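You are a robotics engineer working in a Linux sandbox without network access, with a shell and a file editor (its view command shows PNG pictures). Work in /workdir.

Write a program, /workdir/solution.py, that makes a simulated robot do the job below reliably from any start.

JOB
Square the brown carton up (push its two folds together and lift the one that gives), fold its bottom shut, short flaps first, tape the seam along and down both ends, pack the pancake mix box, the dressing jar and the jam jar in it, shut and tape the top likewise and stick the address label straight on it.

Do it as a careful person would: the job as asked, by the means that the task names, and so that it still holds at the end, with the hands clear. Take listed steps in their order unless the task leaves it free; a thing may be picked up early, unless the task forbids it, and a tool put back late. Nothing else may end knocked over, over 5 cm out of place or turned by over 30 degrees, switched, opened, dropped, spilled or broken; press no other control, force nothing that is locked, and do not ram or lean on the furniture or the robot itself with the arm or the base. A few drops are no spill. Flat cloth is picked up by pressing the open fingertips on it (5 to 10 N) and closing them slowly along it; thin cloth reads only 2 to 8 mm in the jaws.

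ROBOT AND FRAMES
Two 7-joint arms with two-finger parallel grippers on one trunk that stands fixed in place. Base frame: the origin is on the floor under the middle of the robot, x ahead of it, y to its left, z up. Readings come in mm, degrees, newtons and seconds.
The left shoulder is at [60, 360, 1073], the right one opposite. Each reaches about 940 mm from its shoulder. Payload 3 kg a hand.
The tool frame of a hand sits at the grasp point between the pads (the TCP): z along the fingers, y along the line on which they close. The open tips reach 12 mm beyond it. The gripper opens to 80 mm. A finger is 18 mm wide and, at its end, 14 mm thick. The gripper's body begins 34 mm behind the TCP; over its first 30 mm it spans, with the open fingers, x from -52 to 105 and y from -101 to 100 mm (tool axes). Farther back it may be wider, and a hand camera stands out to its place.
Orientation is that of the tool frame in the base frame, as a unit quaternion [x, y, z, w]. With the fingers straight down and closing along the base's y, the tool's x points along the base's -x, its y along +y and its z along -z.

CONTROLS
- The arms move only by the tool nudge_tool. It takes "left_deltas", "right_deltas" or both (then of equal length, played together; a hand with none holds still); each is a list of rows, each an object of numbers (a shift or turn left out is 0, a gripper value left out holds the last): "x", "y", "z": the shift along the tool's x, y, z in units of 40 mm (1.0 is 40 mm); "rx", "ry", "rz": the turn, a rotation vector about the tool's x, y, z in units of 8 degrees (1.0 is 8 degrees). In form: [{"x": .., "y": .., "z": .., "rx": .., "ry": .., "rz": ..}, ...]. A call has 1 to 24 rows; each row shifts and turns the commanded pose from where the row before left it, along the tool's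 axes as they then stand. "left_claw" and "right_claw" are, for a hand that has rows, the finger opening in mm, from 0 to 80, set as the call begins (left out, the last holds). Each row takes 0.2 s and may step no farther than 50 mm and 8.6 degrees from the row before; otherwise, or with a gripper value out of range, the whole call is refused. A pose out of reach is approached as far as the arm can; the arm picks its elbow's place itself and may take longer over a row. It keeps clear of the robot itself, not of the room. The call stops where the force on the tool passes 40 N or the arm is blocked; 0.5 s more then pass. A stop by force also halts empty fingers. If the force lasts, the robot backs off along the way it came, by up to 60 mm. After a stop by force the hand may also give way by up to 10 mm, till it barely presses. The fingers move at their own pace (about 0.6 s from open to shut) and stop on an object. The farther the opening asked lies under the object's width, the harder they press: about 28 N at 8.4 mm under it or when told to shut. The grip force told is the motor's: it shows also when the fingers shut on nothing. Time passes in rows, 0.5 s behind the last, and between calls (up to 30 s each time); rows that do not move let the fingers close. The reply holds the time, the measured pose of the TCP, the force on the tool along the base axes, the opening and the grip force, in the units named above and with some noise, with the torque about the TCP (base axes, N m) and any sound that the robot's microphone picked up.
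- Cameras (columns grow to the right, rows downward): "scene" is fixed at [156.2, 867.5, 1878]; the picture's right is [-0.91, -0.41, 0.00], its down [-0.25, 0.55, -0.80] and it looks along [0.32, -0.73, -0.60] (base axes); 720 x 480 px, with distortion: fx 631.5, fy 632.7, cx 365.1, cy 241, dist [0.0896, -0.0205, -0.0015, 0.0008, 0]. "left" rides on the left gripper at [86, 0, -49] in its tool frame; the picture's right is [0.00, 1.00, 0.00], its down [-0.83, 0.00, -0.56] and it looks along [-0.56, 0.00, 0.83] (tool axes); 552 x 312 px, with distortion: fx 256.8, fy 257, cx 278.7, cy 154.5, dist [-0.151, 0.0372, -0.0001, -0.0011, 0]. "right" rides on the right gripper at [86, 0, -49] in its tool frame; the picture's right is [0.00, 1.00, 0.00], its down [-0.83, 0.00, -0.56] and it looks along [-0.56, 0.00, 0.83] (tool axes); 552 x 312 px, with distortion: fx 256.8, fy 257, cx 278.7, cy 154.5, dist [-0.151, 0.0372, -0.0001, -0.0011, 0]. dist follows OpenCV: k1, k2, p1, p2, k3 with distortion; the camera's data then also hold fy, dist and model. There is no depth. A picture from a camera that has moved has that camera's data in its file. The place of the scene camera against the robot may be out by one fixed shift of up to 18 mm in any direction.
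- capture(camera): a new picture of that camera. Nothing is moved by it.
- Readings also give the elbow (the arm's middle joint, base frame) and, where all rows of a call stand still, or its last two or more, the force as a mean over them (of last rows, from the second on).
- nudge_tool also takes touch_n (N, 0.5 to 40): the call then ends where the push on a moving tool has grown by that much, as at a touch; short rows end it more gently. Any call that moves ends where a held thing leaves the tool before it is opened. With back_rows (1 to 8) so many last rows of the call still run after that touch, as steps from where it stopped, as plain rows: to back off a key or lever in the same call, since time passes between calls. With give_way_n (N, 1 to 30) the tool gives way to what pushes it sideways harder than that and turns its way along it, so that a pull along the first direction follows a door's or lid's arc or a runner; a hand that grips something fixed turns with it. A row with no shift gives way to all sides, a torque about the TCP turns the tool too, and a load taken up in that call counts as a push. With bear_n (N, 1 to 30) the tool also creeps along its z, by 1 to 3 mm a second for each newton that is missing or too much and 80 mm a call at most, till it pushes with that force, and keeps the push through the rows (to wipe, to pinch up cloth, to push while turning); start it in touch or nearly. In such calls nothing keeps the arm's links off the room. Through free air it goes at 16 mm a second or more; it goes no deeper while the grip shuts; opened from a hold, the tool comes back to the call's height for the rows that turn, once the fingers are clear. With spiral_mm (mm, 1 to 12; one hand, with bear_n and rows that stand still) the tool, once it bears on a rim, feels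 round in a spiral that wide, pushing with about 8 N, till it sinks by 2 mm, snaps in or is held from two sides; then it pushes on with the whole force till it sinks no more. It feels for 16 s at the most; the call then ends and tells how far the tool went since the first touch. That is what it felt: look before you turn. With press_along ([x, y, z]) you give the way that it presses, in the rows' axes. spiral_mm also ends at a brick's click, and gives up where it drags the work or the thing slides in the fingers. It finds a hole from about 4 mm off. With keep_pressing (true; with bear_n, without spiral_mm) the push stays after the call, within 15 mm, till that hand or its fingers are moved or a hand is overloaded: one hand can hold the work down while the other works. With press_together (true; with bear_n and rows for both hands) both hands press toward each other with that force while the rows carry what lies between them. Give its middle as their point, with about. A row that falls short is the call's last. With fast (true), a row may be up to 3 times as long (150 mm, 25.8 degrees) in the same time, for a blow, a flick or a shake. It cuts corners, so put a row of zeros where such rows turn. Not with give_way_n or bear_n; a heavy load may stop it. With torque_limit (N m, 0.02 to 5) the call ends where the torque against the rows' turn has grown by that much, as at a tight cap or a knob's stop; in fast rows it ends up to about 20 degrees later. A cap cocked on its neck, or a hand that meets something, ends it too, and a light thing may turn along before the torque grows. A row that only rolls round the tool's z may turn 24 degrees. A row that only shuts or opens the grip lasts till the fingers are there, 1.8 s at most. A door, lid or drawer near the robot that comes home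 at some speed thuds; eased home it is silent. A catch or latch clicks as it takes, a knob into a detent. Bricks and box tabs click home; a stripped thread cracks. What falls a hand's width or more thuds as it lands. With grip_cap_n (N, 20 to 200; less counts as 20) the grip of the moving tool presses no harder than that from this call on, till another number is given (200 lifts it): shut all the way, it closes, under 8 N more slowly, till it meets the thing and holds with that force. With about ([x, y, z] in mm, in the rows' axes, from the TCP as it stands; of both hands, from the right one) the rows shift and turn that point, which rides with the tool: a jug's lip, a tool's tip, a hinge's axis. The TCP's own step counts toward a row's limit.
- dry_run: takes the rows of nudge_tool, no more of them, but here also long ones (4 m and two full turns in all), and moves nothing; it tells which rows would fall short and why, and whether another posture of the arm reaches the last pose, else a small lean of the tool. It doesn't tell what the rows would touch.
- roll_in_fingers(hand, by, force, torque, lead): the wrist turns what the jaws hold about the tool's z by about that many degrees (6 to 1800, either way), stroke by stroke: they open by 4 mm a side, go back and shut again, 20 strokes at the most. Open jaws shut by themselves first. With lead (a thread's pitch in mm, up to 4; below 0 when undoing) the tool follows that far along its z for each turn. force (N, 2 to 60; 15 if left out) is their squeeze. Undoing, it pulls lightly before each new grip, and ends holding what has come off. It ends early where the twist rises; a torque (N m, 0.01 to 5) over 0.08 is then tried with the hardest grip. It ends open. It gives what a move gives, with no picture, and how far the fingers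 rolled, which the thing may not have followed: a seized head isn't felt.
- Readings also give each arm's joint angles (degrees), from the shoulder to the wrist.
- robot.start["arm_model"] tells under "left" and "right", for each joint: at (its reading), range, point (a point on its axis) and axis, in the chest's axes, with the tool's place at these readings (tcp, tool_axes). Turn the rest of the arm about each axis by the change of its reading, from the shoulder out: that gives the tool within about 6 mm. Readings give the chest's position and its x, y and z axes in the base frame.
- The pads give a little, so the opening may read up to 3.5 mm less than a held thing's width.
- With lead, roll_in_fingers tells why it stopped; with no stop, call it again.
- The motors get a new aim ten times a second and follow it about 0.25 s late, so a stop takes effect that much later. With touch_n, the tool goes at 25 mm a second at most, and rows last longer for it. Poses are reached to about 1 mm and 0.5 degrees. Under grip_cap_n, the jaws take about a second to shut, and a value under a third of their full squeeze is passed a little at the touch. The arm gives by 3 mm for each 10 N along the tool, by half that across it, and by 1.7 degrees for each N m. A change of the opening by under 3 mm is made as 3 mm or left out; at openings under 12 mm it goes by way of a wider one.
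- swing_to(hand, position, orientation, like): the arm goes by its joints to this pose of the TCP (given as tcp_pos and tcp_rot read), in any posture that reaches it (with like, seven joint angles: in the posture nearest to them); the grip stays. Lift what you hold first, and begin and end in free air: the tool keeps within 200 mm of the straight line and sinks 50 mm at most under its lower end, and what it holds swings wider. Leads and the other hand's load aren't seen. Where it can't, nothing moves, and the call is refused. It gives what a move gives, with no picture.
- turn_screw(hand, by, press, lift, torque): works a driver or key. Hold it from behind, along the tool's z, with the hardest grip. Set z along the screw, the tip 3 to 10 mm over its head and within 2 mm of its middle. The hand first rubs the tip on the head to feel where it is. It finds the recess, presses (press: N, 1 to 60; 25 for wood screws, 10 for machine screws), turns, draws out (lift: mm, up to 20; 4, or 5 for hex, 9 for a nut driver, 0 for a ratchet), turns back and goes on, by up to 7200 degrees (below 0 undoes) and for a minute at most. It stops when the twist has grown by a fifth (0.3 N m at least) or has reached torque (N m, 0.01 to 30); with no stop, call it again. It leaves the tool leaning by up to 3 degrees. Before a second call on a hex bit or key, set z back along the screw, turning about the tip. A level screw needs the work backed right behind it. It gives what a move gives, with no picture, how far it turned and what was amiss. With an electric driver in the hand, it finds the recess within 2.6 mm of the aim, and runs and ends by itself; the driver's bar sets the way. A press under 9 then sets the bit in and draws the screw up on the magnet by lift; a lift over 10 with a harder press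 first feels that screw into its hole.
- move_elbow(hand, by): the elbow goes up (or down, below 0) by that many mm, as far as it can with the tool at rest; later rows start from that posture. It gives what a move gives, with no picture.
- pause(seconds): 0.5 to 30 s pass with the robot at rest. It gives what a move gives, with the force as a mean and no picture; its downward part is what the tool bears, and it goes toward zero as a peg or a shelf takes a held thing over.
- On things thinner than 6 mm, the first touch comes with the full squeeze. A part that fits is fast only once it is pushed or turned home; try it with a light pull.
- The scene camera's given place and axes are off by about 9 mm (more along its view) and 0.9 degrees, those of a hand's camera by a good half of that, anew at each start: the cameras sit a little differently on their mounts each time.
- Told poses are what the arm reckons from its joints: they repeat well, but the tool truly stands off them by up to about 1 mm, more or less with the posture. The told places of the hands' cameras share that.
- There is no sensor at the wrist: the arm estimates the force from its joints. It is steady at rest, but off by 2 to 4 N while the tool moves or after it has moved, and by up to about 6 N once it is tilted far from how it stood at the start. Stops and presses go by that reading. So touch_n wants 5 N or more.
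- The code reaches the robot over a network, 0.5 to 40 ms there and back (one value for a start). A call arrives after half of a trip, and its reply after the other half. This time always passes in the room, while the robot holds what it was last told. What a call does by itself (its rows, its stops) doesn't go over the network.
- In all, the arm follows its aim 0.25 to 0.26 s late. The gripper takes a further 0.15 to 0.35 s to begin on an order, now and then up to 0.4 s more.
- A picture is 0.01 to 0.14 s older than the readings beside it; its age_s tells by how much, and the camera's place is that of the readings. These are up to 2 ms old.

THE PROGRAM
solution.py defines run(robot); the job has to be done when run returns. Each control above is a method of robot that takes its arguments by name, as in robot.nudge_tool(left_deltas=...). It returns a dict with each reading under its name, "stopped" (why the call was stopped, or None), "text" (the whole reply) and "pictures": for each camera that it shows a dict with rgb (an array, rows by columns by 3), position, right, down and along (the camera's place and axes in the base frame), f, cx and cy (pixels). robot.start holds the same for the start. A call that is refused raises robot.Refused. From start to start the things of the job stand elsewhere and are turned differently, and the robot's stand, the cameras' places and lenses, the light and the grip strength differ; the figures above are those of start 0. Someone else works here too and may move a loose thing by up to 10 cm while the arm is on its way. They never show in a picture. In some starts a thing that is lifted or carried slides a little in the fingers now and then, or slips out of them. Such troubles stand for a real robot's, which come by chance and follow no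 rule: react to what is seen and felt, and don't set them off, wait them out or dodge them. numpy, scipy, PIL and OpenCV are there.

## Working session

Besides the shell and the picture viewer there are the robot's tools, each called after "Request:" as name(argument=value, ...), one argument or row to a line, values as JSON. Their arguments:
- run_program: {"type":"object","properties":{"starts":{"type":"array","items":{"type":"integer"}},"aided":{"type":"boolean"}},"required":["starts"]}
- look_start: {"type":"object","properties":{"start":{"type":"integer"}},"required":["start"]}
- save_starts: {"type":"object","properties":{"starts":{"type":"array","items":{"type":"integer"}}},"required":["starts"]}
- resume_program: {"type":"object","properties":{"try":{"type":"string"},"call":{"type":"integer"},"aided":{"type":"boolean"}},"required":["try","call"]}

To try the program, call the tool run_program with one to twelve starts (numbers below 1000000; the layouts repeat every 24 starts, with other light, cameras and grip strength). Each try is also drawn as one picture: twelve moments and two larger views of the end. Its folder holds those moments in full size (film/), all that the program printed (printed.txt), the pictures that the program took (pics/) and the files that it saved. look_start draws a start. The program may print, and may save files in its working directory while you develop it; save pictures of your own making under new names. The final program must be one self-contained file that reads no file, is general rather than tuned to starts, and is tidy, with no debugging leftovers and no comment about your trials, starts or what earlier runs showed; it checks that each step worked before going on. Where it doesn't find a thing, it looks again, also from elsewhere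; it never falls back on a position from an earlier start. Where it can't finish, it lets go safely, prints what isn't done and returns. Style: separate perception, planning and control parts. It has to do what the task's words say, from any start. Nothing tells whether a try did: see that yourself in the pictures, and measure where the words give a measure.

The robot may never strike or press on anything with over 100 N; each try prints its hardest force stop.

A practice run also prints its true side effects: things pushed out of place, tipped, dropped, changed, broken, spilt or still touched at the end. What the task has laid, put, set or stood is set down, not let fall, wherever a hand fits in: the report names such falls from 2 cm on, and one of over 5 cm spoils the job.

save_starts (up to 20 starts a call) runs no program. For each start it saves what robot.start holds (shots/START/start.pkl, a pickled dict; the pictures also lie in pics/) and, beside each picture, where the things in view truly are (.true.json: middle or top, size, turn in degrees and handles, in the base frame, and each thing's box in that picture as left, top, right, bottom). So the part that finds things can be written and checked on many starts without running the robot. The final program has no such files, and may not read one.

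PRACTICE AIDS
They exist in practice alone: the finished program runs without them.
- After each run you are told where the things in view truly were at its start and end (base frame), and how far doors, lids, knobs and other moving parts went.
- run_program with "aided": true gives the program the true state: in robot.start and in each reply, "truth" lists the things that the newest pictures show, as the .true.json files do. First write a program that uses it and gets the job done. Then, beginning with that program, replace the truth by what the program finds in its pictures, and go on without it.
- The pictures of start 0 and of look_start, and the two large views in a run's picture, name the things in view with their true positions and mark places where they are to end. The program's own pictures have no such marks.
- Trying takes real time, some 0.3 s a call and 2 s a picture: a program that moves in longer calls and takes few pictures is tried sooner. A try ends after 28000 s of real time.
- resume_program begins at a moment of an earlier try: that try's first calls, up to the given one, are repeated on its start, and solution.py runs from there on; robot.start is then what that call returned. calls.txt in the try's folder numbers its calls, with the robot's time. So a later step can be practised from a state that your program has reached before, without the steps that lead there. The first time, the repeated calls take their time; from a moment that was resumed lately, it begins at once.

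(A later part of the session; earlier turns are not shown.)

Request:
run_program(
  starts=[0,1,2,3,5,7,9,10,12,15,18,20],
  aided=true,
)

```text
start 0: the program ran to its end; ended at 1050 s after 495 calls; force stops 0; side effects: none; picture: runs/078_start0/film.png
truly, at the start (base frame, mm): brown carton middle [740.0, -252.0, 742.0], turned -101.0 degrees; pancake mix box middle [627.0, -73.0, 761.0], turned -150.0 degrees; brown carton inside top [696.0, -243.0, 818.0], turned -101.0 degrees; dressing jar middle [825.0, -71.0, 772.0], turned 68.0 degrees; jam jar middle [775.0, 23.0, 772.0], turned -4.0 degrees; address label middle [674.0, -591.0, 815.0], turned -107.0 degrees; brown carton back bottom flap middle [623.0, -382.0, 751.0], turned to 0.0 degrees (shut 90.0, open 0.0); brown carton front bottom flap middle [653.0, -235.0, 742.0], turned to 0.0 degrees (shut 90.0, open 0.0); brown carton back wall middle [710.0, -399.0, 751.0], turned to 178.0 degrees (shut 90.0, open 0.0); brown carton left bottom flap middle [663.0, -206.0, 748.0], turned to 0.0 degrees (shut 90.0, open 0.0)
truly, at the end (base frame, mm): brown carton middle [652.0, -294.0, 792.0], turned -179.0 degrees; pancake mix box middle [648.0, -221.0, 764.0], turned 91.0 degrees; dressing jar middle [708.0, -216.0, 780.0], turned 65.0 degrees; jam jar middle [590.0, -218.0, 780.0], turned 147.0 degrees; address label middle [674.0, -591.0, 815.0], turned -107.0 degrees; label feeder middle [699.0, -598.0, 777.0], turned -107.0 degrees; red tape gun middle [892.0, -611.0, 769.0], turned 90.0 degrees; brown carton front top flap middle [652.0, -301.0, 881.0], turned to -9.8 degrees (shut 90.0, open 0.0)
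truly, parts that move: brown carton back bottom flap turns from 90 (shut) to 0 (open) degrees: 0 at the start, -1.2 to 90.3 on the way, 90 at the end; brown carton front bottom flap turns from 90 (shut) to 0 (open) degrees: 0 at the start, -0.7 to 90.3 on the way, 90 at the end; brown carton back wall turns from 90 (shut) to 0 (open) degrees: 178 at the start, 45 to 178 on the way, 92.4 at the end; brown carton left bottom flap turns from 90 (shut) to 0 (open) degrees: 0 at the start, 0 to 109.4 on the way, 89.7 at the end; brown carton back top flap turns from 90 (shut) to 0 (open) degrees: 0 at the start, -96.6 to 9.2 on the way, -8.9 at the end; brown carton left wall turns from 90 (shut) to 0 (open) degrees: 2 at the start, 2 to 135 on the way, 87.6 at the end; brown carton left top flap turns from 90 (shut) to 0 (open) degrees: 0 at the start, 0 to 0 on the way, 0 at the end; brown carton front top flap turns from 90 (shut) to 0 (open) degrees: 0 at the start, -98.9 to 1.7 on the way, -9.8 at the end
FAIL the tape gun is not to be seen

start 1: the program ran to its end; ended at 1713 s after 775 calls; force stops 0; side effects: none; picture: runs/078_start1/film.png
truly, at the start (base frame, mm): brown carton middle [647.0, -283.0, 742.0], turned -81.0 degrees; pancake mix box middle [620.0, -51.0, 761.0], turned -74.0 degrees; brown carton inside top [603.0, -290.0, 818.0], turned -81.0 degrees; dressing jar middle [750.0, -15.0, 772.0], turned -46.0 degrees; jam jar middle [732.0, -99.0, 772.0], turned -108.0 degrees; address label middle [657.0, -616.0, 815.0], turned -76.0 degrees; brown carton front bottom flap middle [559.0, -297.0, 742.0], turned to 0.0 degrees (shut 90.0, open 0.0); brown carton left bottom flap middle [558.0, -267.0, 748.0],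 turned to 0.0 degrees (shut 90.0, open 0.0); brown carton back bottom flap middle [582.0, -445.0, 751.0], turned to 0.0 degrees (shut 90.0, open 0.0); brown carton right bottom flap middle [591.0, -474.0, 744.0], turned to -0.0 degrees (shut 90.0, open 0.0); brown carton left wall middle [642.0, -253.0, 748.0], turned to 2.0 degrees (shut 90.0, open 0.0); brown carton back wall middle [670.0, -431.0, 751.0], turned to 178.0 degrees (shut 90.0, open 0.0)
truly, at the end (base frame, mm): brown carton middle [653.0, -273.0, 792.0], turned 173.0 degrees; pancake mix box middle [658.0, -195.0, 764.0], turned 83.0 degrees; brown carton inside top [662.0, -197.0, 748.0], turned 173.0 degrees; dressing jar middle [719.0, -204.0, 780.0], turned 10.0 degrees; jam jar middle [602.0, -190.0, 780.0], turned -28.0 degrees; address label middle [657.0, -616.0, 815.0], turned -76.0 degrees; label feeder middle [682.0, -609.0, 777.0], turned -76.0 degrees; brown carton front top flap middle [657.0, -235.0, 843.0], turned to 90.3 degrees (shut 90.0, open 0.0)
truly, parts that move: brown carton front bottom flap turns from 90 (shut) to 0 (open) degrees: 0 at the start, -1 to 90.3 on the way, 90 at the end; brown carton left bottom flap turns from 90 (shut) to 0 (open) degrees: 0 at the start, 0 to 108.5 on the way, 89.7 at the end; brown carton back bottom flap turns from 90 (shut) to 0 (open) degrees: 0 at the start, -1.6 to 90.3 on the way, 90 at the end; brown carton right bottom flap turns from 90 (shut) to 0 (open) degrees: -0 at the start, -0.1 to 109.7 on the way, 89.7 at the end; brown carton left wall turns from 90 (shut) to 0 (open) degrees: 2 at the start, 2 to 135 on the way, 87.9 at the end; brown carton back wall turns from 90 (shut) to 0 (open) degrees: 178 at the start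, 45 to 178 on the way, 92.1 at the end; brown carton back top flap turns from 90 (shut) to 0 (open) degrees: 0 at the start, -98.8 to 90.3 on the way, 90.3 at the end; brown carton front top flap turns from 90 (shut) to 0 (open) degrees: 0 at the start, -101 to 90.3 on the way, 90.3 at the end
FAIL the right hand finds no way there

start 2: the simulator could not run this start; take another

start 3: the program ran to its end; ended at 703 s after 316 calls; force stops 0; side effects: none; picture: runs/078_start3/film.png
truly, at the start (base frame, mm): pancake mix box middle [639.0, 30.0, 761.0], turned 61.0 degrees; brown carton inside top [621.0, -228.0, 818.0], turned -91.0 degrees; dressing jar middle [672.0, -77.0, 772.0], turned 80.0 degrees; jam jar middle [811.0, -58.0, 772.0], turned 18.0 degrees; address label middle [715.0, -578.0, 815.0], turned -97.0 degrees; brown carton back bottom flap middle [574.0, -377.0, 751.0], turned to 0.0 degrees (shut 90.0, open 0.0); brown carton right bottom flap middle [578.0, -407.0, 744.0], turned to -0.0 degrees (shut 90.0, open 0.0); brown carton right wall middle [663.0, -408.0, 744.0], turned to 2.0 degrees (shut 90.0, open 0.0); brown carton back wall middle [663.0, -378.0, 751.0], turned to 178.0 degrees (shut 90.0, open 0.0); label feeder middle [741.0, -581.0, 777.0], turned -97.0 degrees; brown carton front bottom flap middle [576.0, -227.0, 742.0], turned to 0.0 degrees (shut 90.0, open 0.0); brown carton right top flap middle [748.0, -409.0, 744.0], turned to -0.0 degrees (shut 90.0, open 0.0); brown carton back top flap middle [752.0, -379.0, 751.0], turned to 0.0 degrees (shut 90.0, open 0.0); brown carton left bottom flap middle [581.0, -197.0, 748.0], turned to 0.0 degrees (shut 90.0, open 0.0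)
truly, at the end (base frame, mm): brown carton middle [624.0, -269.0, 866.0], turned -2.0 degrees; pancake mix box middle [602.0, 50.0, 761.0], turned 61.0 degrees; brown carton inside top [627.0, -192.0, 911.0], turned -2.0 degrees; dressing jar middle [752.0, 6.0, 772.0], turned 80.0 degrees; jam jar middle [811.0, -58.0, 772.0], turned 18.0 degrees; address label middle [715.0, -578.0, 815.0], turned -97.0 degrees; red tape gun middle [829.0, -440.0, 769.0], turned 99.0 degrees; label feeder middle [741.0, -581.0, 777.0], turned -97.0 degrees; brown carton right wall middle [735.0, -196.0, 866.0], turned to 88.8 degrees (shut 90.0, open 0.0); brown carton right bottom flap middle [697.0, -194.0, 913.0], turned to 90.0 degrees (shut 90.0, open 0.0); brown carton front bottom flap middle [625.0, -231.0, 917.0], turned to 89.6 degrees (shut 90.0, open 0.0); brown carton right top flap middle [735.0, -196.0, 782.0], turned to -0.0 degrees (shut 90.0, open 0.0); brown carton front top flap middle [624.0, -269.0, 778.0], turned to -0.7 degrees (shut 90.0, open 0.0); brown carton back bottom flap middle [631.0, -154.0, 917.0], turned to 90.3 degrees (shut 90.0, open 0.0); brown carton left bottom flap middle [559.0, -190.0, 913.0], turned to 90.0 degrees (shut 90.0, open 0.0); leaflet middle [963.0, -92.0, 885.0], turned -88.0 degrees
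truly, parts that move: brown carton back bottom flap turns from 90 (shut) to 0 (open) degrees: 0 at the start, -1.7 to 90.3 on the way, 90.3 at the end; brown carton right bottom flap turns from 90 (shut) to 0 (open) degrees: -0 at the start, -0.1 to 109.8 on the way, 90 at the end; brown carton right wall turns from 90 (shut) to 0 (open) degrees: 2 at the start, 2 to 134.6 on the way, 88.8 at the end; brown carton back wall turns from 90 (shut) to 0 (open) degrees: 178 at the start, 45.4 to 178 on the way, 91.2 at the end; brown carton front bottom flap turns from 90 (shut) to 0 (open) degrees: 0 at the start, -1.3 to 90.3 on the way, 89.6 at the end; brown carton right top flap turns from 90 (shut) to 0 (open) degrees: -0 at the start, -0 to -0 on the way, -0 at the end; brown carton back top flap turns from 90 (shut) to 0 (open) degrees: 0 at the start, -0.1 to 8.7 on the way, 1.6 at the end; brown carton left bottom flap turns from 90 (shut) to 0 (open) degrees: 0 at the start, 0 to 110 on the way, 90 at the end
FAIL the tape gun is not to be seen

start 5: the program ran to its end; ended at 330 s after 148 calls; force stops 0; side effects: none; picture: runs/078_start5/film.png
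truly, at the start (base frame, mm): brown carton middle [681.0, -242.0, 742.0], turned -102.0 degrees; pancake mix box middle [648.0, -35.0, 761.0], turned 104.0 degrees; brown carton inside top [637.0, -233.0, 818.0], turned -102.0 degrees; dressing jar middle [801.0, -81.0, 772.0], turned 121.0 degrees; jam jar middle [775.0, 87.0, 772.0], turned 156.0 degrees; address label middle [646.0, -572.0, 815.0], turned -94.0 degrees; brown carton back bottom flap middle [563.0, -371.0, 751.0], turned to 0.0 degrees (shut 90.0, open 0.0); brown carton right bottom flap middle [561.0, -401.0, 744.0], turned to -0.0 degrees (shut 90.0, open 0.0); brown carton front bottom flap middle [594.0, -224.0, 742.0], turned to 0.0 degrees (shut 90.0, open 0.0); brown carton back wall middle [650.0, -389.0, 751.0], turned to 178.0 degrees (shut 90.0, open 0.0); brown carton left bottom flap middle [604.0, -196.0, 748.0], turned to 0.0 degrees (shut 90.0, open 0.0); brown carton left wall middle [687.0, -213.0, 748.0], turned to 2.0 degrees (shut 90.0, open 0.0); label feeder middle [672.0, -574.0, 777.0], turned -94.0 degrees; brown carton back top flap middle [737.0, -407.0, 751.0], turned to 0.0 degrees (shut 90.0, open 0.0)
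truly, at the end (base frame, mm): brown carton middle [636.0, -293.0, 866.0], turned 0.0 degrees; pancake mix box middle [605.0, 66.0, 761.0], turned 74.0 degrees; brown carton inside top [636.0, -216.0, 911.0], turned 0.0 degrees; dressing jar middle [738.0, 21.0, 772.0], turned 121.0 degrees; jam jar middle [775.0, 87.0, 772.0], turned 156.0 degrees; address label middle [646.0, -572.0, 815.0], turned -94.0 degrees; brown carton front bottom flap middle [636.0, -293.0, 955.0], turned to 0.1 degrees (shut 90.0, open 0.0); brown carton left bottom flap middle [534.0, -216.0, 951.0], turned to 0.0 degrees (shut 90.0, open 0.0); brown carton left wall middle [534.0, -216.0, 866.0], turned to 85.8 degrees (shut 90.0, open 0.0); label feeder middle [672.0, -574.0, 777.0], turned -94.0 degrees; brown carton front top flap middle [636.0, -293.0, 778.0], turned to 0.5 degrees (shut 90.0, open 0.0)
truly, parts that move: brown carton back bottom flap turns from 90 (shut) to 0 (open) degrees: 0 at the start, -1.2 to 0 on the way, -0 at the end; brown carton right bottom flap turns from 90 (shut) to 0 (open) degrees: -0 at the start, -0 to -0 on the way, -0 at the end; brown carton front bottom flap turns from 90 (shut) to 0 (open) degrees: 0 at the start, 0 to 0.1 on the way, 0.1 at the end; brown carton back wall turns from 90 (shut) to 0 (open) degrees: 178 at the start, 45 to 178 on the way, 94.2 at the end; brown carton left bottom flap turns from 90 (shut) to 0 (open) degrees: 0 at the start, 0 to 0 on the way, 0 at the end; brown carton left wall turns from 90 (shut) to 0 (open) degrees: 2 at the start, 2 to 135 on the way, 85.8 at the end; brown carton back top flap turns from 90 (shut) to 0 (open) degrees: 0 at the start, 0 to 0 on the way, 0 at the end; brown carton left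 top flap turns from 90 (shut) to 0 (open) degrees: 0 at the start, 0 to 0 on the way, 0 at the end
FAIL the right hand cannot reach there

start 7: the program ran to its end; ended at 1309 s after 585 calls; force stops 0; side effects: none; picture: runs/078_start7/film.png
truly, at the start (base frame, mm): brown carton middle [707.0, -255.0, 742.0], turned -90.0 degrees; pancake mix box middle [638.0, 47.0, 761.0], turned -108.0 degrees; brown carton inside top [662.0, -255.0, 818.0], turned -90.0 degrees; dressing jar middle [617.0, -99.0, 772.0], turned -44.0 degrees; jam jar middle [784.0, 63.0, 772.0], turned 93.0 degrees; address label middle [687.0, -615.0, 815.0], turned -90.0 degrees; brown carton back bottom flap middle [618.0, -405.0, 751.0], turned to 0.0 degrees (shut 90.0, open 0.0); brown carton right bottom flap middle [622.0, -435.0, 744.0], turned to -0.0 degrees (shut 90.0, open 0.0); brown carton back wall middle [707.0, -405.0, 751.0], turned to 178.0 degrees (shut 90.0, open 0.0); brown carton front bottom flap middle [618.0, -255.0, 742.0], turned to 0.0 degrees (shut 90.0, open 0.0); brown carton left bottom flap middle [622.0, -225.0, 748.0], turned to 0.0 degrees (shut 90.0, open 0.0); brown carton left wall middle [707.0, -225.0, 748.0], turned to 2.0 degrees (shut 90.0, open 0.0); brown carton back top flap middle [796.0, -405.0, 751.0], turned to 0.0 degrees (shut 90.0, open 0.0); label feeder middle [713.0, -615.0, 777.0], turned -90.0 degrees; brown carton front top flap middle [796.0, -255.0, 742.0], turned to 0.0 degrees (shut 90.0, open 0.0); brown carton left top flap middle [792.0, -225.0, 748.0], turned to 0.0 degrees (shut 90.0, open 0.0)
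truly, at the end (base frame, mm): brown carton middle [651.0, -292.0, 792.0], turned -180.0 degrees; pancake mix box middle [648.0, -214.0, 764.0], turned 90.0 degrees; dressing jar middle [709.0, -215.0, 780.0], turned 25.0 degrees; jam jar middle [593.0, -214.0, 780.0], turned -120.0 degrees; address label middle [687.0, -615.0, 815.0], turned -90.0 degrees; brown carton front top flap middle [651.0, -298.0, 881.0], turned to -8.4 degrees (shut 90.0, open 0.0); brown carton right top flap middle [572.0, -214.0, 862.0], turned to 54.0 degrees (shut 90.0, open 0.0); label feeder middle [713.0, -615.0, 777.0], turned -90.0 degrees; brown carton right wall middle [541.0, -216.0, 792.0], turned to 87.7 degrees (shut 90.0, open 0.0)
truly, parts that move: brown carton back bottom flap turns from 90 (shut) to 0 (open) degrees: 0 at the start, -1.8 to 90.3 on the way, 90 at the end; brown carton right bottom flap turns from 90 (shut) to 0 (open) degrees: -0 at the start, -0.1 to 110.6 on the way, 89.7 at the end; brown carton back wall turns from 90 (shut) to 0 (open) degrees: 178 at the start, 45 to 178 on the way, 92.3 at the end; brown carton front bottom flap turns from 90 (shut) to 0 (open) degrees: 0 at the start, -0.4 to 90.3 on the way, 90 at the end; brown carton left bottom flap turns from 90 (shut) to 0 (open) degrees: 0 at the start, 0 to 106.4 on the way, 89.7 at the end; brown carton left wall turns from 90 (shut) to 0 (open) degrees: 2 at the start, 2 to 135 on the way, 87.7 at the end; brown carton back top flap turns from 90 (shut) to 0 (open) degrees: 0 at the start, -98.7 to 8.1 on the way, -9.4 at the end; brown carton front top flap turns from 90 (shut) to 0 (open) degrees: 0 at the start, -99.2 to 1.8 on the way, -8.4 at the end
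FAIL the left hand finds no way there

start 9: the program ran to its end; ended at 585 s after 265 calls; force stops 0; side effects: tape gun is still touched; picture: runs/078_start9/film.png
truly, at the start (base frame, mm): brown carton middle [707.0, -255.0, 742.0], turned -90.0 degrees; pancake mix box middle [657.0, -83.0, 761.0], turned -139.0 degrees; brown carton inside top [662.0, -255.0, 818.0], turned -90.0 degrees; dressing jar middle [826.0, 21.0, 772.0], turned 108.0 degrees; jam jar middle [693.0, 88.0, 772.0], turned 3.0 degrees; address label middle [687.0, -615.0, 815.0], turned -90.0 degrees; brown carton left bottom flap middle [622.0, -225.0, 748.0], turned to 0.0 degrees (shut 90.0, open 0.0); brown carton back bottom flap middle [618.0, -405.0, 751.0], turned to 0.0 degrees (shut 90.0, open 0.0); brown carton front bottom flap middle [618.0, -255.0, 742.0], turned to 0.0 degrees (shut 90.0, open 0.0); brown carton left wall middle [707.0, -225.0, 748.0], turned to 2.0 degrees (shut 90.0, open 0.0); brown carton right bottom flap middle [622.0, -435.0, 744.0], turned to -0.0 degrees (shut 90.0, open 0.0); brown carton left top flap middle [792.0, -225.0, 748.0], turned to 0.0 degrees (shut 90.0, open 0.0); brown carton back wall middle [707.0, -405.0, 751.0], turned to 178.0 degrees (shut 90.0, open 0.0); brown carton right wall middle [707.0, -435.0, 744.0], turned to 2.0 degrees (shut 90.0, open 0.0)
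truly, at the end (base frame, mm): brown carton middle [645.0, -281.0, 866.0], turned 0.0 degrees; pancake mix box middle [615.0, 67.0, 761.0], turned -139.0 degrees; dressing jar middle [826.0, 21.0, 772.0], turned 108.0 degrees; jam jar middle [783.0, 96.0, 772.0], turned 3.0 degrees; address label middle [687.0, -615.0, 815.0], turned -90.0 degrees; red tape gun middle [445.0, -376.0, 1077.0], turned -1.0 degrees; brown carton left bottom flap middle [579.0, -206.0, 913.0], turned to 90.0 degrees (shut 90.0, open 0.0); brown carton left wall middle [541.0, -205.0, 866.0], turned to 87.8 degrees (shut 90.0, open 0.0); brown carton front bottom flap middle [645.0, -243.0, 917.0], turned to 90.2 degrees (shut 90.0, open 0.0); brown carton back bottom flap middle [650.0, -166.0, 917.0], turned to 90.3 degrees (shut 90.0, open 0.0); brown carton left top flap middle [541.0, -205.0, 782.0], turned to 0.0 degrees (shut 90.0, open 0.0); brown carton right bottom flap middle [716.0, -203.0, 913.0], turned to 90.0 degrees (shut 90.0, open 0.0); brown carton front top flap middle [645.0, -281.0, 778.0], turned to 0.2 degrees (shut 90.0, open 0.0); brown carton back wall middle [650.0, -128.0, 866.0], turned to 92.2 degrees (shut 90.0, open 0.0)
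truly, parts that move: brown carton left bottom flap turns from 90 (shut) to 0 (open) degrees: 0 at the start, 0 to 106.3 on the way, 90 at the end; brown carton back bottom flap turns from 90 (shut) to 0 (open) degrees: 0 at the start, -1.7 to 90.3 on the way, 90.3 at the end; brown carton front bottom flap turns from 90 (shut) to 0 (open) degrees: 0 at the start, -1.1 to 90.3 on the way, 90.2 at the end; brown carton left wall turns from 90 (shut) to 0 (open) degrees: 2 at the start, 2 to 135 on the way, 87.8 at the end; brown carton right bottom flap turns from 90 (shut) to 0 (open) degrees: -0 at the start, -0 to 108.9 on the way, 90 at the end; brown carton left top flap turns from 90 (shut) to 0 (open) degrees: 0 at the start, 0 to 0 on the way, 0 at the end; brown carton back wall turns from 90 (shut) to 0 (open) degrees: 178 at the start, 45 to 178 on the way, 92.2 at the end; brown carton right wall turns from 90 (shut) to 0 (open) degrees: 2 at the start, 2 to 135 on the way, 87.8 at the end
FAIL the right hand finds no way there

start 10: the program ran to its end; ended at 1708 s after 795 calls; force stops 2, the hardest at 40 N; side effects: none; picture: runs/078_start10/film.png
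truly, at the start (base frame, mm): brown carton middle [681.0, -280.0, 742.0], turned -62.0 degrees; pancake mix box middle [621.0, 47.0, 761.0], turned -8.0 degrees; brown carton inside top [642.0, -301.0, 818.0], turned -62.0 degrees; dressing jar middle [804.0, -62.0, 772.0], turned 24.0 degrees; jam jar middle [730.0, 26.0, 772.0], turned 54.0 degrees; address label middle [661.0, -644.0, 815.0], turned -69.0 degrees; brown carton left bottom flap middle [592.0, -293.0, 748.0], turned to 0.0 degrees (shut 90.0, open 0.0); brown carton front bottom flap middle [603.0, -322.0, 742.0], turned to 0.0 degrees (shut 90.0, open 0.0)
truly, at the end (base frame, mm): brown carton middle [652.0, -283.0, 792.0], turned 179.0 degrees; pancake mix box middle [651.0, -204.0, 764.0], turned 89.0 degrees; brown carton inside top [653.0, -206.0, 748.0], turned 179.0 degrees; dressing jar middle [709.0, -208.0, 780.0], turned 88.0 degrees; jam jar middle [591.0, -206.0, 780.0], turned -97.0 degrees; address label middle [658.0, -239.0, 845.0], turned -91.0 degrees; label feeder middle [687.0, -635.0, 777.0], turned -68.0 degrees; brown carton right top flap middle [581.0, -204.0, 839.0], turned to 89.9 degrees (shut 90.0, open 0.0); brown carton front top flap middle [652.0, -245.0, 843.0], turned to 90.2 degrees (shut 90.0, open 0.0)
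truly, parts that move: brown carton left bottom flap turns from 90 (shut) to 0 (open) degrees: 0 at the start, 0 to 108.3 on the way, 89.7 at the end; brown carton front bottom flap turns from 90 (shut) to 0 (open) degrees: 0 at the start, -0.4 to 90.3 on the way, 90 at the end; brown carton back bottom flap turns from 90 (shut) to 0 (open) degrees: 0 at the start, -2.1 to 90.3 on the way, 90 at the end; brown carton back wall turns from 90 (shut) to 0 (open) degrees: 178 at the start, 45 to 178 on the way, 92.3 at the end; brown carton left wall turns from 90 (shut) to 0 (open) degrees: 2 at the start, 2 to 135 on the way, 87.7 at the end; brown carton back top flap turns from 90 (shut) to 0 (open) degrees: 0 at the start, -99.1 to 90.3 on the way, 90.1 at the end; brown carton left top flap turns from 90 (shut) to 0 (open) degrees: 0 at the start, -1.8 to 109.8 on the way, 89.9 at the end; brown carton front top flap turns from 90 (shut) to 0 (open) degrees: 0 at the start, -97.4 to 90.3 on the way, 90.2 at the end
DONE 1708

start 12: the program ran to its end; ended at 28 s after 15 calls; force stops 0; side effects: none; picture: runs/078_start12/film.png
truly, at the start (base frame, mm): brown carton middle [659.0, -230.0, 742.0], turned -91.0 degrees; pancake mix box middle [613.0, -52.0, 761.0], turned 0.0 degrees; brown carton inside top [614.0, -229.0, 818.0], turned -91.0 degrees; dressing jar middle [806.0, -34.0, 772.0], turned 122.0 degrees; jam jar middle [630.0, 37.0, 772.0], turned -76.0 degrees; address label middle [688.0, -590.0, 815.0], turned -88.0 degrees; brown carton back bottom flap middle [569.0, -379.0, 751.0], turned to 0.0 degrees (shut 90.0, open 0.0); brown carton back wall middle [657.0, -380.0, 751.0], turned to 178.0 degrees (shut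 90.0, open 0.0); brown carton front bottom flap middle [570.0, -229.0, 742.0], turned to 0.0 degrees (shut 90.0, open 0.0); brown carton left bottom flap middle [574.0, -199.0, 748.0], turned to 0.0 degrees (shut 90.0, open 0.0); brown carton left wall middle [659.0, -200.0, 748.0], turned to 2.0 degrees (shut 90.0, open 0.0); brown carton back top flap middle [746.0, -381.0, 751.0], turned to 0.0 degrees (shut 90.0, open 0.0); label feeder middle [714.0, -589.0, 777.0], turned -88.0 degrees; brown carton front top flap middle [748.0, -231.0, 742.0], turned to 0.0 degrees (shut 90.0, open 0.0); brown carton left top flap middle [744.0, -201.0, 748.0], turned to 0.0 degrees (shut 90.0, open 0.0)
truly, at the end (base frame, mm): brown carton middle [659.0, -230.0, 742.0], turned -91.0 degrees; pancake mix box middle [613.0, -52.0, 761.0], turned 0.0 degrees; brown carton inside top [614.0, -229.0, 818.0], turned -91.0 degrees; dressing jar middle [806.0, -34.0, 772.0], turned 122.0 degrees; jam jar middle [630.0, 37.0, 772.0], turned -76.0 degrees; address label middle [688.0, -590.0, 815.0], turned -88.0 degrees; brown carton left bottom flap middle [574.0, -199.0, 748.0], turned to 0.0 degrees (shut 90.0, open 0.0); brown carton front bottom flap middle [570.0, -229.0, 742.0], turned to 0.0 degrees (shut 90.0, open 0.0); brown carton left wall middle [659.0, -200.0, 748.0], turned to 2.0 degrees (shut 90.0, open 0.0); brown carton left top flap middle [744.0, -201.0, 748.0], turned to 0.0 degrees (shut 90.0, open 0.0); brown carton front top flap middle [748.0, -231.0, 742.0], turned to 0.0 degrees (shut 90.0, open 0.0); brown carton back bottom flap middle [569.0, -379.0, 751.0], turned to 0.0 degrees (shut 90.0, open 0.0); brown carton back wall middle [657.0, -380.0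, 751.0], turned to 178.0 degrees (shut 90.0, open 0.0)
truly, parts that move: brown carton back bottom flap turns from 90 (shut) to 0 (open) degrees: 0 at the start, 0 to 0 on the way, 0 at the end; brown carton back wall turns from 90 (shut) to 0 (open) degrees: 178 at the start, 178 to 178 on the way, 178 at the end; brown carton front bottom flap turns from 90 (shut) to 0 (open) degrees: 0 at the start, 0 to 0 on the way, 0 at the end; brown carton left bottom flap turns from 90 (shut) to 0 (open) degrees: 0 at the start, 0 to 0 on the way, 0 at the end; brown carton left wall turns from 90 (shut) to 0 (open) degrees: 2 at the start, 2 to 2 on the way, 2 at the end; brown carton back top flap turns from 90 (shut) to 0 (open) degrees: 0 at the start, 0 to 0 on the way, 0 at the end; brown carton front top flap turns from 90 (shut) to 0 (open) degrees: 0 at the start, 0 to 0 on the way, 0 at the end; brown carton left top flap turns from 90 (shut) to 0 (open) degrees: 0 at the start, 0 to 0 on the way, 0 at the end
FAIL not all things are to be seen

start 15: the program ran to its end; ended at 1784 s after 823 calls; force stops 1, the hardest at 40 N; side effects: none; picture: runs/078_start15/film.png
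truly, at the start (base frame, mm): brown carton middle [679.0, -294.0, 742.0], turned -80.0 degrees; pancake mix box middle [665.0, 43.0, 761.0], turned 87.0 degrees; brown carton inside top [635.0, -302.0, 818.0], turned -80.0 degrees; dressing jar middle [762.0, 36.0, 772.0], turned 27.0 degrees; jam jar middle [787.0, -50.0, 772.0], turned 74.0 degrees; address label middle [693.0, -642.0, 815.0], turned -106.0 degrees; brown carton back bottom flap middle [616.0, -457.0, 751.0], turned to 0.0 degrees (shut 90.0, open 0.0); brown carton right bottom flap middle [625.0, -486.0, 744.0], turned to -0.0 degrees (shut 90.0, open 0.0); brown carton front bottom flap middle [591.0, -309.0, 742.0], turned to 0.0 degrees (shut 90.0, open 0.0); brown carton left bottom flap middle [590.0, -279.0, 748.0], turned to 0.0 degrees (shut 90.0, open 0.0); brown carton back wall middle [703.0, -442.0, 751.0], turned to 178.0 degrees (shut 90.0, open 0.0); label feeder middle [718.0, -649.0, 777.0], turned -106.0 degrees; brown carton left wall middle [674.0, -265.0, 748.0], turned to 2.0 degrees (shut 90.0, open 0.0); leaflet middle [931.0, -157.0, 885.0], turned -94.0 degrees; brown carton back top flap middle [791.0, -428.0, 751.0], turned to 0.0 degrees (shut 90.0, open 0.0)
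truly, at the end (base frame, mm): brown carton middle [650.0, -286.0, 792.0], turned -180.0 degrees; pancake mix box middle [647.0, -213.0, 764.0], turned -90.0 degrees; brown carton inside top [650.0, -209.0, 748.0], turned -180.0 degrees; dressing jar middle [706.0, -211.0, 780.0], turned 28.0 degrees; jam jar middle [590.0, -209.0, 780.0], turned 75.0 degrees; address label middle [652.0, -246.0, 845.0], turned -90.0 degrees; brown carton right top flap middle [578.0, -208.0, 839.0], turned to 89.9 degrees (shut 90.0, open 0.0); brown carton front top flap middle [650.0, -247.0, 843.0], turned to 90.2 degrees (shut 90.0, open 0.0); brown carton right wall middle [540.0, -210.0, 792.0], turned to 87.8 degrees (shut 90.0, open 0.0)
truly, parts that move: brown carton back bottom flap turns from 90 (shut) to 0 (open) degrees: 0 at the start, -1.7 to 90.3 on the way, 90 at the end; brown carton right bottom flap turns from 90 (shut) to 0 (open) degrees: -0 at the start, -0.1 to 112 on the way, 89.7 at the end; brown carton front bottom flap turns from 90 (shut) to 0 (open) degrees: 0 at the start, -0.5 to 90.3 on the way, 90 at the end; brown carton left bottom flap turns from 90 (shut) to 0 (open) degrees: 0 at the start, 0 to 109.5 on the way, 89.7 at the end; brown carton back wall turns from 90 (shut) to 0 (open) degrees: 178 at the start, 45 to 178 on the way, 92.2 at the end; brown carton left wall turns from 90 (shut) to 0 (open) degrees: 2 at the start, 2 to 135 on the way, 87.8 at the end; brown carton back top flap turns from 90 (shut) to 0 (open) degrees: 0 at the start, -97.5 to 90.3 on the way, 90.1 at the end; brown carton front top flap turns from 90 (shut) to 0 (open) degrees: 0 at the start, -98.1 to 90.3 on the way, 90.2 at the end
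DONE 1784

start 18: the program ran to its end; ended at 361 s after 159 calls; force stops 0; side effects: none; picture: runs/078_start18/film.png
truly, at the start (base frame, mm): brown carton middle [664.0, -209.0, 742.0], turned -78.0 degrees; pancake mix box middle [614.0, -4.0, 761.0], turned -79.0 degrees; brown carton inside top [620.0, -218.0, 818.0], turned -78.0 degrees; dressing jar middle [795.0, -48.0, 772.0], turned 93.0 degrees; jam jar middle [715.0, 15.0, 772.0], turned 140.0 degrees; address label middle [637.0, -576.0, 815.0], turned -97.0 degrees; brown carton back bottom flap middle [608.0, -374.0, 751.0], turned to 0.0 degrees (shut 90.0, open 0.0); brown carton right bottom flap middle [618.0, -402.0, 744.0], turned to -0.0 degrees (shut 90.0, open 0.0); brown carton front bottom flap middle [577.0, -227.0, 742.0], turned to 0.0 degrees (shut 90.0, open 0.0); brown carton left bottom flap middle [575.0, -197.0, 748.0], turned to 0.0 degrees (shut 90.0, open 0.0); brown carton back wall middle [695.0, -356.0, 751.0], turned to 178.0 degrees (shut 90.0, open 0.0); brown carton right wall middle [701.0, -385.0, 744.0], turned to 2.0 degrees (shut 90.0, open 0.0); brown carton left wall middle [658.0, -179.0, 748.0], turned to 2.0 degrees (shut 90.0, open 0.0); label feeder middle [663.0, -579.0, 777.0], turned -97.0 degrees; brown carton back top flap middle [782.0, -338.0, 751.0], turned to 0.0 degrees (shut 90.0, open 0.0); brown carton right top flap middle [784.0, -368.0, 744.0], turned to -0.0 degrees (shut 90.0, open 0.0)
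truly, at the end (base frame, mm): brown carton middle [637.0, -287.0, 866.0], turned -1.0 degrees; pancake mix box middle [601.0, 51.0, 761.0], turned -109.0 degrees; brown carton inside top [638.0, -210.0, 911.0], turned -1.0 degrees; dressing jar middle [691.0, 97.0, 772.0], turned 93.0 degrees; jam jar middle [737.0, 37.0, 772.0], turned 140.0 degrees; address label middle [637.0, -576.0, 815.0], turned -97.0 degrees; red tape gun middle [833.0, -434.0, 769.0], turned 119.0 degrees; brown carton front top flap middle [637.0, -286.0, 778.0], turned to 0.7 degrees (shut 90.0, open 0.0); brown carton right wall middle [750.0, -213.0, 866.0], turned to 86.2 degrees (shut 90.0, open 0.0); label feeder middle [663.0, -579.0, 777.0], turned -97.0 degrees; brown carton front bottom flap middle [637.0, -286.0, 955.0], turned to 0.2 degrees (shut 90.0, open 0.0); brown carton right bottom flap middle [750.0, -213.0, 951.0], turned to -0.0 degrees (shut 90.0, open 0.0); brown carton back wall middle [650.0, -133.0, 866.0], turned to 93.8 degrees (shut 90.0, open 0.0); leaflet middle [936.0, -147.0, 885.0], turned -82.0 degrees; brown carton left wall middle [536.0, -207.0, 866.0], turned to 86.2 degrees (shut 90.0, open 0.0); brown carton back top flap middle [650.0, -133.0, 778.0], turned to 0.0 degrees (shut 90.0, open 0.0)
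truly, parts that move: brown carton back bottom flap turns from 90 (shut) to 0 (open) degrees: 0 at the start, -1.7 to 0.7 on the way, 0.1 at the end; brown carton right bottom flap turns from 90 (shut) to 0 (open) degrees: -0 at the start, -0 to -0 on the way, -0 at the end; brown carton front bottom flap turns from 90 (shut) to 0 (open) degrees: 0 at the start, 0 to 0.2 on the way, 0.2 at the end; brown carton left bottom flap turns from 90 (shut) to 0 (open) degrees: 0 at the start, 0 to 0 on the way, -0 at the end; brown carton back wall turns from 90 (shut) to 0 (open) degrees: 178 at the start, 45 to 178 on the way, 93.8 at the end; brown carton right wall turns from 90 (shut) to 0 (open) degrees: 2 at the start, 2 to 135 on the way, 86.2 at the end; brown carton left wall turns from 90 (shut) to 0 (open) degrees: 2 at the start, 2 to 135 on the way, 86.2 at the end; brown carton back top flap turns from 90 (shut) to 0 (open) degrees: 0 at the start, 0 to 0 on the way, 0 at the end
FAIL the tape gun is not to be seen

start 20: the program ran to its end; ended at 1130 s after 519 calls; force stops 0; side effects: none; picture: runs/078_start20/film.png
truly, at the start (base frame, mm): brown carton middle [665.0, -221.0, 742.0], turned -81.0 degrees; pancake mix box middle [663.0, -49.0, 761.0], turned 3.0 degrees; brown carton inside top [621.0, -227.0, 818.0], turned -81.0 degrees; dressing jar middle [641.0, 65.0, 772.0], turned -3.0 degrees; jam jar middle [833.0, 58.0, 772.0], turned -115.0 degrees; address label middle [731.0, -588.0, 815.0], turned -119.0 degrees; brown carton back bottom flap middle [600.0, -382.0, 751.0], turned to 0.0 degrees (shut 90.0, open 0.0); brown carton front bottom flap middle [578.0, -234.0, 742.0], turned to 0.0 degrees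 (shut 90.0, open 0.0); brown carton left bottom flap middle [577.0, -204.0, 748.0], turned to 0.0 degrees (shut 90.0, open 0.0); brown carton back wall middle [688.0, -369.0, 751.0], turned to 178.0 degrees (shut 90.0, open 0.0); brown carton left wall middle [661.0, -191.0, 748.0], turned to 2.0 degrees (shut 90.0, open 0.0); brown carton back top flap middle [776.0, -356.0, 751.0], turned to 0.0 degrees (shut 90.0, open 0.0); brown carton front top flap middle [753.0, -207.0, 742.0], turned to 0.0 degrees (shut 90.0, open 0.0); brown carton left top flap middle [745.0, -178.0, 748.0], turned to 0.0 degrees (shut 90.0, open 0.0)
truly, at the end (base frame, mm): brown carton middle [652.0, -292.0, 792.0], turned -180.0 degrees; pancake mix box middle [649.0, -215.0, 764.0], turned 90.0 degrees; dressing jar middle [705.0, -218.0, 780.0], turned -41.0 degrees; jam jar middle [591.0, -216.0, 780.0], turned -177.0 degrees; address label middle [731.0, -588.0, 815.0], turned -119.0 degrees; brown carton front top flap middle [652.0, -299.0, 881.0], turned to -9.4 degrees (shut 90.0, open 0.0); brown carton right top flap middle [542.0, -217.0, 877.0], turned to 0.1 degrees (shut 90.0, open 0.0); brown carton right wall middle [542.0, -216.0, 792.0], turned to 88.1 degrees (shut 90.0, open 0.0)
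truly, parts that move: brown carton back bottom flap turns from 90 (shut) to 0 (open) degrees: 0 at the start, -2 to 90.3 on the way, 90 at the end; brown carton front bottom flap turns from 90 (shut) to 0 (open) degrees: 0 at the start, -1.7 to 90.3 on the way, 90 at the end; brown carton left bottom flap turns from 90 (shut) to 0 (open) degrees: 0 at the start, 0 to 107.9 on the way, 89.7 at the end; brown carton back wall turns from 90 (shut) to 0 (open) degrees: 178 at the start, 45.9 to 178 on the way, 91.9 at the end; brown carton left wall turns from 90 (shut) to 0 (open) degrees: 2 at the start, 2 to 134.1 on the way, 88.1 at the end; brown carton back top flap turns from 90 (shut) to 0 (open) degrees: 0 at the start, -96.9 to 8.8 on the way, -12 at the end; brown carton front top flap turns from 90 (shut) to 0 (open) degrees: 0 at the start, -98 to 2.6 on the way, -9.4 at the end; brown carton left top flap turns from 90 (shut) to 0 (open) degrees: 0 at the start, -0.1 to 0 on the way, -0.1 at the end
FAIL the right hand cannot reach there
```

```bash
cd /workdir; for s in 0 1 3 5 7 9 10 12 15 18 20; do echo "=== $s"; grep -E "TROUBLE|FAIL|DONE|stopped|THUD|GLANCE|SHORT|NOTE|heard" runs/078_start$s/log.txt | cut -c1-170 | sed 's/  */ /g'; echo "misses: $(grep -c MISS runs/078_start$s/log.txt)"; done
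```

```text
=== 0
 TROUBLE the fingers met something beside the pancake mix box [('take', 1899)]
 NOTE sunk 1.6300033450130706
 NOTE rips [4, 11, 3]
 heard t563 ['heard: snap']
 NOTE cut 24
 stopped stopped in row 3 (right hand): the held thing left the tool; the commanded pose is now the
 TROUBLE stopped in row 3 (right hand): the held thing left the tool; the commanded pose is now the measured one [('take', 1903)]
 TROUBLE the tape gun is not to be seen [('close', 2159), ('stage_gun', 2239), ('slide_gun', 2227), ('approach', 1860), ('find', 1841)]
 SHORT ['right hand out of reach, approached as far as the arm can: row 3 (row 3: the arm is stretched; short by 10.0 mm and 0.0 degrees)'] [33.2, -35.6, -10.4, 147.7,
 TROUBLE the tape gun is not to be seen [('close', 2159), ('stage_gun', 2237), ('find', 1841)]
 SHORT ['right hand out of reach, approached as far as the arm can: row 3 (row 3: the arm is stretched; short by 9.0 mm and 0.0 degrees)'] [33.2, -35.6, -10.4, 147.7, 
 TROUBLE the tape gun is not to be seen [('close', 2159), ('stage_gun', 2237), ('find', 1841)]
 SHORT ['right hand out of reach, approached as far as the arm can: row 3 (row 3: the arm is stretched; short by 10.0 mm and 0.0 degrees)'] [33.2, -35.6, -10.4, 147.7,
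FAIL the tape gun is not to be seen
misses: 3
=== 1
 NOTE sunk 7.4880558478853985
 NOTE rips [4, 6, 3]
 NOTE cut 24
 heard t525 ['heard: snap']
 TROUBLE the tape has not stuck all along the seam and down both ends [('close', 2168), ('tape', 2307)]
 NOTE sunk 2.3940265873080975
 NOTE rips [4, 11, 2]
 NOTE cut 24
 heard t703 ['heard: snap']
 TROUBLE there is nothing under the pancake mix box [('set_down', 1916)]
 TROUBLE the left hand fell short [('close', 2167), ('fold_long_flaps', 2145)]
 NOTE sunk 3.454182284406471
 NOTE rips [5, 11, 4]
 NOTE cut 24
 heard t1527 ['heard: snap']
 TROUBLE the tape has not stuck all along the seam and down both ends [('close', 2168), ('tape', 2307)]
 TROUBLE the right hand finds no way there [('close', 2168), ('tape', 2293), ('reach', 1726)]
FAIL the right hand finds no way there
misses: 7
=== 3
 SHORT ['right hand out of reach, approached as far as the arm can: row 4 (row 4: the arm is stretched; short by 6.0 mm and 0.0 degrees)'] [100.0, 61.2, -60.9, 91.2, 3
 TROUBLE the right hand fell short [('close', 2168), ('tape', 2290), ('take_gun', 2247), ('take', 1899)]
 SHORT ['right hand out of reach, approached as far as the arm can: row 6 (row 6: the arm is stretched; short by 6.0 mm and 0.0 degrees)'] [99.6, 54.0, -56.1, 97.9, 25
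 NOTE sunk 11.422745440017614
 heard t624 ['heard: snap']
 NOTE rips [4, 0, 3]
 NOTE cut 24
 heard t665 ['heard: snap']
 TROUBLE the tape has not stuck all along the seam and down both ends [('close', 2168), ('tape', 2307)]
 SHORT ['right hand out of reach, approached as far as the arm can: row 12 (row 12: the arm is stretched; short by 10.0 mm and 0.0 degrees)'] [-9.1, -38.4, 26.1, 146.6
 TROUBLE the tape gun is not to be seen [('close', 2159), ('stage_gun', 2237), ('find', 1841)]
 SHORT ['right hand out of reach, approached as far as the arm can: row 3 (row 3: the arm is stretched; short by 10.0 mm and 0.0 degrees)'] [-9.1, -38.4, 26.1, 146.6, 
FAIL the tape gun is not to be seen
misses: 3
=== 5
 TROUBLE the right hand cannot reach there [('close', 2159), ('stage_gun', 2239), ('slide_gun', 2227), ('approach', 1862), ('<lambda>', 2227), ('gun_dragging', 1594), ('
 TROUBLE the right hand cannot reach there [('close', 2159), ('stage_gun', 2239), ('slide_gun', 2227), ('approach', 1862), ('<lambda>', 2227), ('gun_dragging', 1594), ('
 TROUBLE the right hand cannot reach there [('close', 2159), ('stage_gun', 2239), ('slide_gun', 2227), ('approach', 1862), ('<lambda>', 2227), ('gun_dragging', 1594), ('
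FAIL the right hand cannot reach there
misses: 1
=== 7
 TROUBLE the dressing jar is not in the fingers [('take', 1900)]
 NOTE sunk 5.530769051713905
 NOTE rips [4, 11, 2]
 heard t577 ['heard: snap']
 NOTE cut 24
 57 t1029 cart 215/302 leaf 15/30 [ 650.8 -214.7] 0.1 [-10 -1 -10 1] 92.8 err[ 2.8 0.5 -0.2] true -8 -0 -9 0 skew 87.7 GLANCE leaflet [101.5 -17.7]
 TROUBLE the left hand finds no way there [('close', 2167), ('fold_long_flaps', 2137), ('fold_left_flap', 2127), ('reach', 1726)]
 TROUBLE the left hand finds no way there [('close', 2167), ('fold_long_flaps', 2137), ('fold_left_flap', 2127), ('reach', 1726)]
 70 t1274 cart 478/560 leaf 33/36 [ 650. -213.4] 0.2 [-9 56 -9 54] 92.8 err[ 2.1 1.8 -0.2] true -8 55 -9 54 skew 87.7 GLANCE leaflet [-101. 18.2]
 TROUBLE the left hand finds no way there [('close', 2167), ('fold_long_flaps', 2137), ('fold_left_flap', 2127), ('reach', 1726)]
FAIL the left hand finds no way there
misses: 7
=== 9
 NOTE sunk 7.500882823596969
 NOTE rips [3, 11, 2]
 heard t570 ['heard: snap']
 NOTE cut 24
 TROUBLE the right hand finds no way there [('close', 2168), ('tape', 2305), ('put_back', 1923), ('reach', 1726)]
FAIL the right hand finds no way there
misses: 0
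=== 10
 stopped stopped in row 7 (right hand): the force on the tool passed its limit at 40 N (the reading
 TROUBLE stopped in row 7 (right hand): the force on the tool passed its limit at 40 N (the readings are from after the stop); the commanded pose is now the measured one
 NOTE sunk 3.325816774187917
 NOTE rips [3, 11, 2]
 heard t623 ['heard: snap']
 NOTE cut 24
 stopped stopped in row 9 (right hand): the held thing left the tool; the commanded pose is now the
 TROUBLE stopped in row 9 (right hand): the held thing left the tool; the commanded pose is now the measured one []
 stopped stopped in row 1 (right hand): the held thing left the tool; the commanded pose is now the
 stopped stopped in row 16 (right hand): the force on the tool passed its limit at 40 N (the readin
 TROUBLE stopped in row 16 (right hand): the force on the tool passed its limit at 40 N (the readings are from after the stop); the commanded pose is now the measured on
 NOTE sunk 2.192875597717329
 NOTE rips [5, 11, 2]
 NOTE cut 24
 heard t1508 ['heard: snap']
 NOTE label (array([ 9. , -33.3, 0. ]), 0.07648662545377505)
DONE 1708
misses: 7
=== 12
 TROUBLE not all things are to be seen [('survey', 1884)]
 TROUBLE not all things are to be seen [('survey', 1884)]
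 TROUBLE not all things are to be seen [('survey', 1884)]
FAIL not all things are to be seen
misses: 0
=== 15
 NOTE sunk 5.334181376871507
 NOTE rips [4, 11, 2]
 heard t557 ['heard: snap']
 NOTE cut 24
 TROUBLE the tape gun does not go back to its place [('return_gun', 2256)]
 45 t823 cart 128/167 leaf 32/33 [ 662.1 -215.3] 1.0 87.2 err[ 0.8 -1.1 0. ] true skew 87.9 GLANCE leaflet [34.4 3.1]
 stopped stopped in row 2 (right hand): the force on the tool passed its limit at 40 N (the reading
 TROUBLE stopped in row 2 (right hand): the force on the tool passed its limit at 40 N (the readings are from after the stop); the commanded pose is now the measured one
 81 t1258 cart 236/283 jam 14/20 [ 648.9 -219. ] 0.6 [ -9 1 -10 0] 92.8 err[ 1.2 -3.5 -0.2] true -10 0 -8 0 skew 87.9 GLANCE jam jar [50.6 18.5]
 SHORT ['left hand out of reach, approached as far as the arm can: row 5 (row 5: the arm would meet the other arm; short by 10.0 mm and 0.0 degrees)'] [38.4, 29.9, 12.
 TROUBLE the left hand fell short [('close', 2167), ('fold_long_flaps', 2137), ('fold_left_flap', 2128), ('press_along', 2082)]
 NOTE sunk 0.7258958969699503
 NOTE rips [5, 11, 3]
 NOTE cut 24
 heard t1587 ['heard: snap']
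 NOTE label (array([ 5.5, -37.2, 0. ]), 0.03658893909904096)
DONE 1784
misses: 14
=== 18
 TROUBLE the tape gun is not to be seen [('close', 2159), ('stage_gun', 2237), ('find', 1841)]
 TROUBLE the tape gun is not to be seen [('close', 2159), ('stage_gun', 2237), ('find', 1841)]
 TROUBLE the tape gun is not to be seen [('close', 2159), ('stage_gun', 2237), ('find', 1841)]
FAIL the tape gun is not to be seen
misses: 1
=== 20
 16 t413 cart 95/100 leaf 25/27 [ 643.4 -204.3] -1.9 [90 90 90 90] 87.4 err[-1.6 1.5 0. ] true 90 90 90 90 skew 88.1 BY 9 GLANCE leaflet [127. -16.5]
 NOTE sunk 0.9251740532984662
 NOTE rips [4, 10, 2]
 heard t530 ['heard: snap']
 NOTE cut 24
 24 t567 cart 204/389 leaf 29/35 [ 645.2 -205.4] -0.9 [90 90 90 90] 87.4 err[ 0.2 1.3 -0.4] true 90 90 90 90 skew 88.1 GLANCE leaflet [ 3. 26.4]
 31 t679 cart 143/187 leaf 18/28 [ 659.9 -213.8] 1.2 87.4 err[-1.1 1.6 0. ] true skew 88.1 GLANCE leaflet [-36.3 -21.2]
 32 t720 cart 222/295 leaf 15/26 [ 648.9 -215.5] 0.4 [ 1 1 0 -1] 92.6 err[ 0.4 1.1 -0.2] true 0 0 1 0 skew 88.1 GLANCE leaflet [27. -7.9]
 stopped stopped in row 3 (right hand): the held thing left the tool; the commanded pose is now the
 TROUBLE stopped in row 3 (right hand): the held thing left the tool; the commanded pose is now the measured one [('take', 1903)]
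 TROUBLE the right hand cannot reach there [('close', 2159), ('stage_gun', 2239), ('slide_gun', 2227), ('approach', 1862), ('<lambda>', 2227), ('gun_dragging', 1594), ('
 TROUBLE the right hand cannot reach there [('close', 2159), ('stage_gun', 2239), ('slide_gun', 2227), ('approach', 1862), ('<lambda>', 2227), ('gun_dragging', 1594), ('
 TROUBLE the right hand cannot reach there [('close', 2159), ('stage_gun', 2239), ('slide_gun', 2227), ('approach', 1862), ('<lambda>', 2227), ('gun_dragging', 1594), ('
FAIL the right hand cannot reach there
misses: 4
```

```bash
cd /workdir && for s in 0 1 3 5 7 9 10 12 15 18 20; do f=$(ls runs/078_start$s/look*.pkl); echo $s $(stat -c %y $(echo "$f" | head -1) | cut -c12-19) $(stat -c %y $(echo "$f" | tail -1)| cut -c12-19) $(stat -c %y runs/078_start$s/film.png | cut -c12-19) $(echo "$f" | wc -l); done; head -c 1500 runs/078_start10/calls.txt; echo; tail -3 runs/078_start10/calls.txt | cut -c1-400; ls runs/078_start10 | grep -v look; ls runs/078_start10/pics | wc -l; df -h /workdir | tail -1
```

```text
0 02:32:35 02:55:45 00:00:00 60
1 02:32:09 03:11:54 00:00:00 88
3 02:32:49 02:48:51 00:00:00 32
5 02:32:52 02:41:53 00:00:00 16
7 02:32:14 03:01:37 00:00:00 70
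9 02:32:37 02:46:02 00:00:00 24
10 02:32:35 03:11:37 00:00:00 100
12 02:31:30 02:32:33 00:00:00 18
15 02:32:21 03:14:31 00:00:00 107
18 02:32:54 02:39:54 00:00:00 15
20 02:32:54 02:57:36 00:00:00 63
1 0.1 s dry_run
2 2.2 s nudge_tool
3 2.3 s dry_run
4 4.5 s nudge_tool
5 4.6 s capture
6 4.6 s dry_run
7 6.8 s nudge_tool
8 6.8 s capture
9 6.9 s dry_run
10 9.0 s nudge_tool
11 9.0 s capture
12 19.9 s dry_run
13 25.0 s nudge_tool
14 25.0 s capture
15 25.1 s dry_run
16 28.4 s nudge_tool
17 28.5 s capture
18 29.3 s dry_run
19 34.7 s nudge_tool
20 35.6 s nudge_tool
21 35.6 s capture
22 37.4 s dry_run
23 41.6 s nudge_tool
24 41.6 s capture
25 43.2 s nudge_tool
26 43.3 s dry_run
27 45.4 s nudge_tool
28 45.4 s capture
29 47.0 s nudge_tool
30 48.9 s nudge_tool
31 50.0 s nudge_tool
32 51.2 s nudge_tool
33 53.5 s nudge_tool
34 54.3 s nudge_tool
35 56.9 s nudge_tool
36 57.8 s nudge_tool
37 59.1 s nudge_tool
38 60.3 s nudge_tool
39 60.3 s dry_run
40 63.7 s nudge_tool
41 65.0 s nudge_tool
42 66.3 s nudge_tool
43 71.1 s nudge_tool
44 72.0 s nudge_tool
45 72.1 s dry_run
46 74.2 s nudge_tool
47 74.2 s capture
48 74.7 s dry_run
49 76.9 s nudge_tool
50 78.2 s nudge_tool
51 79.5 s nudge_tool
52 82.5 s nudge_tool
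53 83.4 s nudge_tool
54 83.5 s dry_run
55 85.6 s nudge_tool
56 85.7 s capture
57 86.2 s dry_run
58 87.7 s nudge_tool
59 87.8 s capture
60 89.6 s nudge_tool
61 89.7 s dry_run
62 93.0 s nudge_tool
63 94.5 s nudge_tool
64 97.0 s nudge_tool
65 100.0 s swing_to
66 101.6 s nudge_tool
67 103.1 s nudge_tool
68 104.2 s nudge_tool
69 106.4 s nudge_tool
70 111.7 s nudge_tool
71 117.0 s nudge_tool
72 117.8 s nudge_tool
73 119.9 s nudge_tool
74 121.7 s nudge_tool
75 127.0 s nudge_tool
76 129.5 s nud
791 1704.2 s pause
792 1704.4 s dry_run
793 1707.5 s nudge_tool
calls.txt
film
film.png
log.txt
pics
printed.txt
solution.py
220
/dev/vda        252G  2.9G   79G   4% /
```

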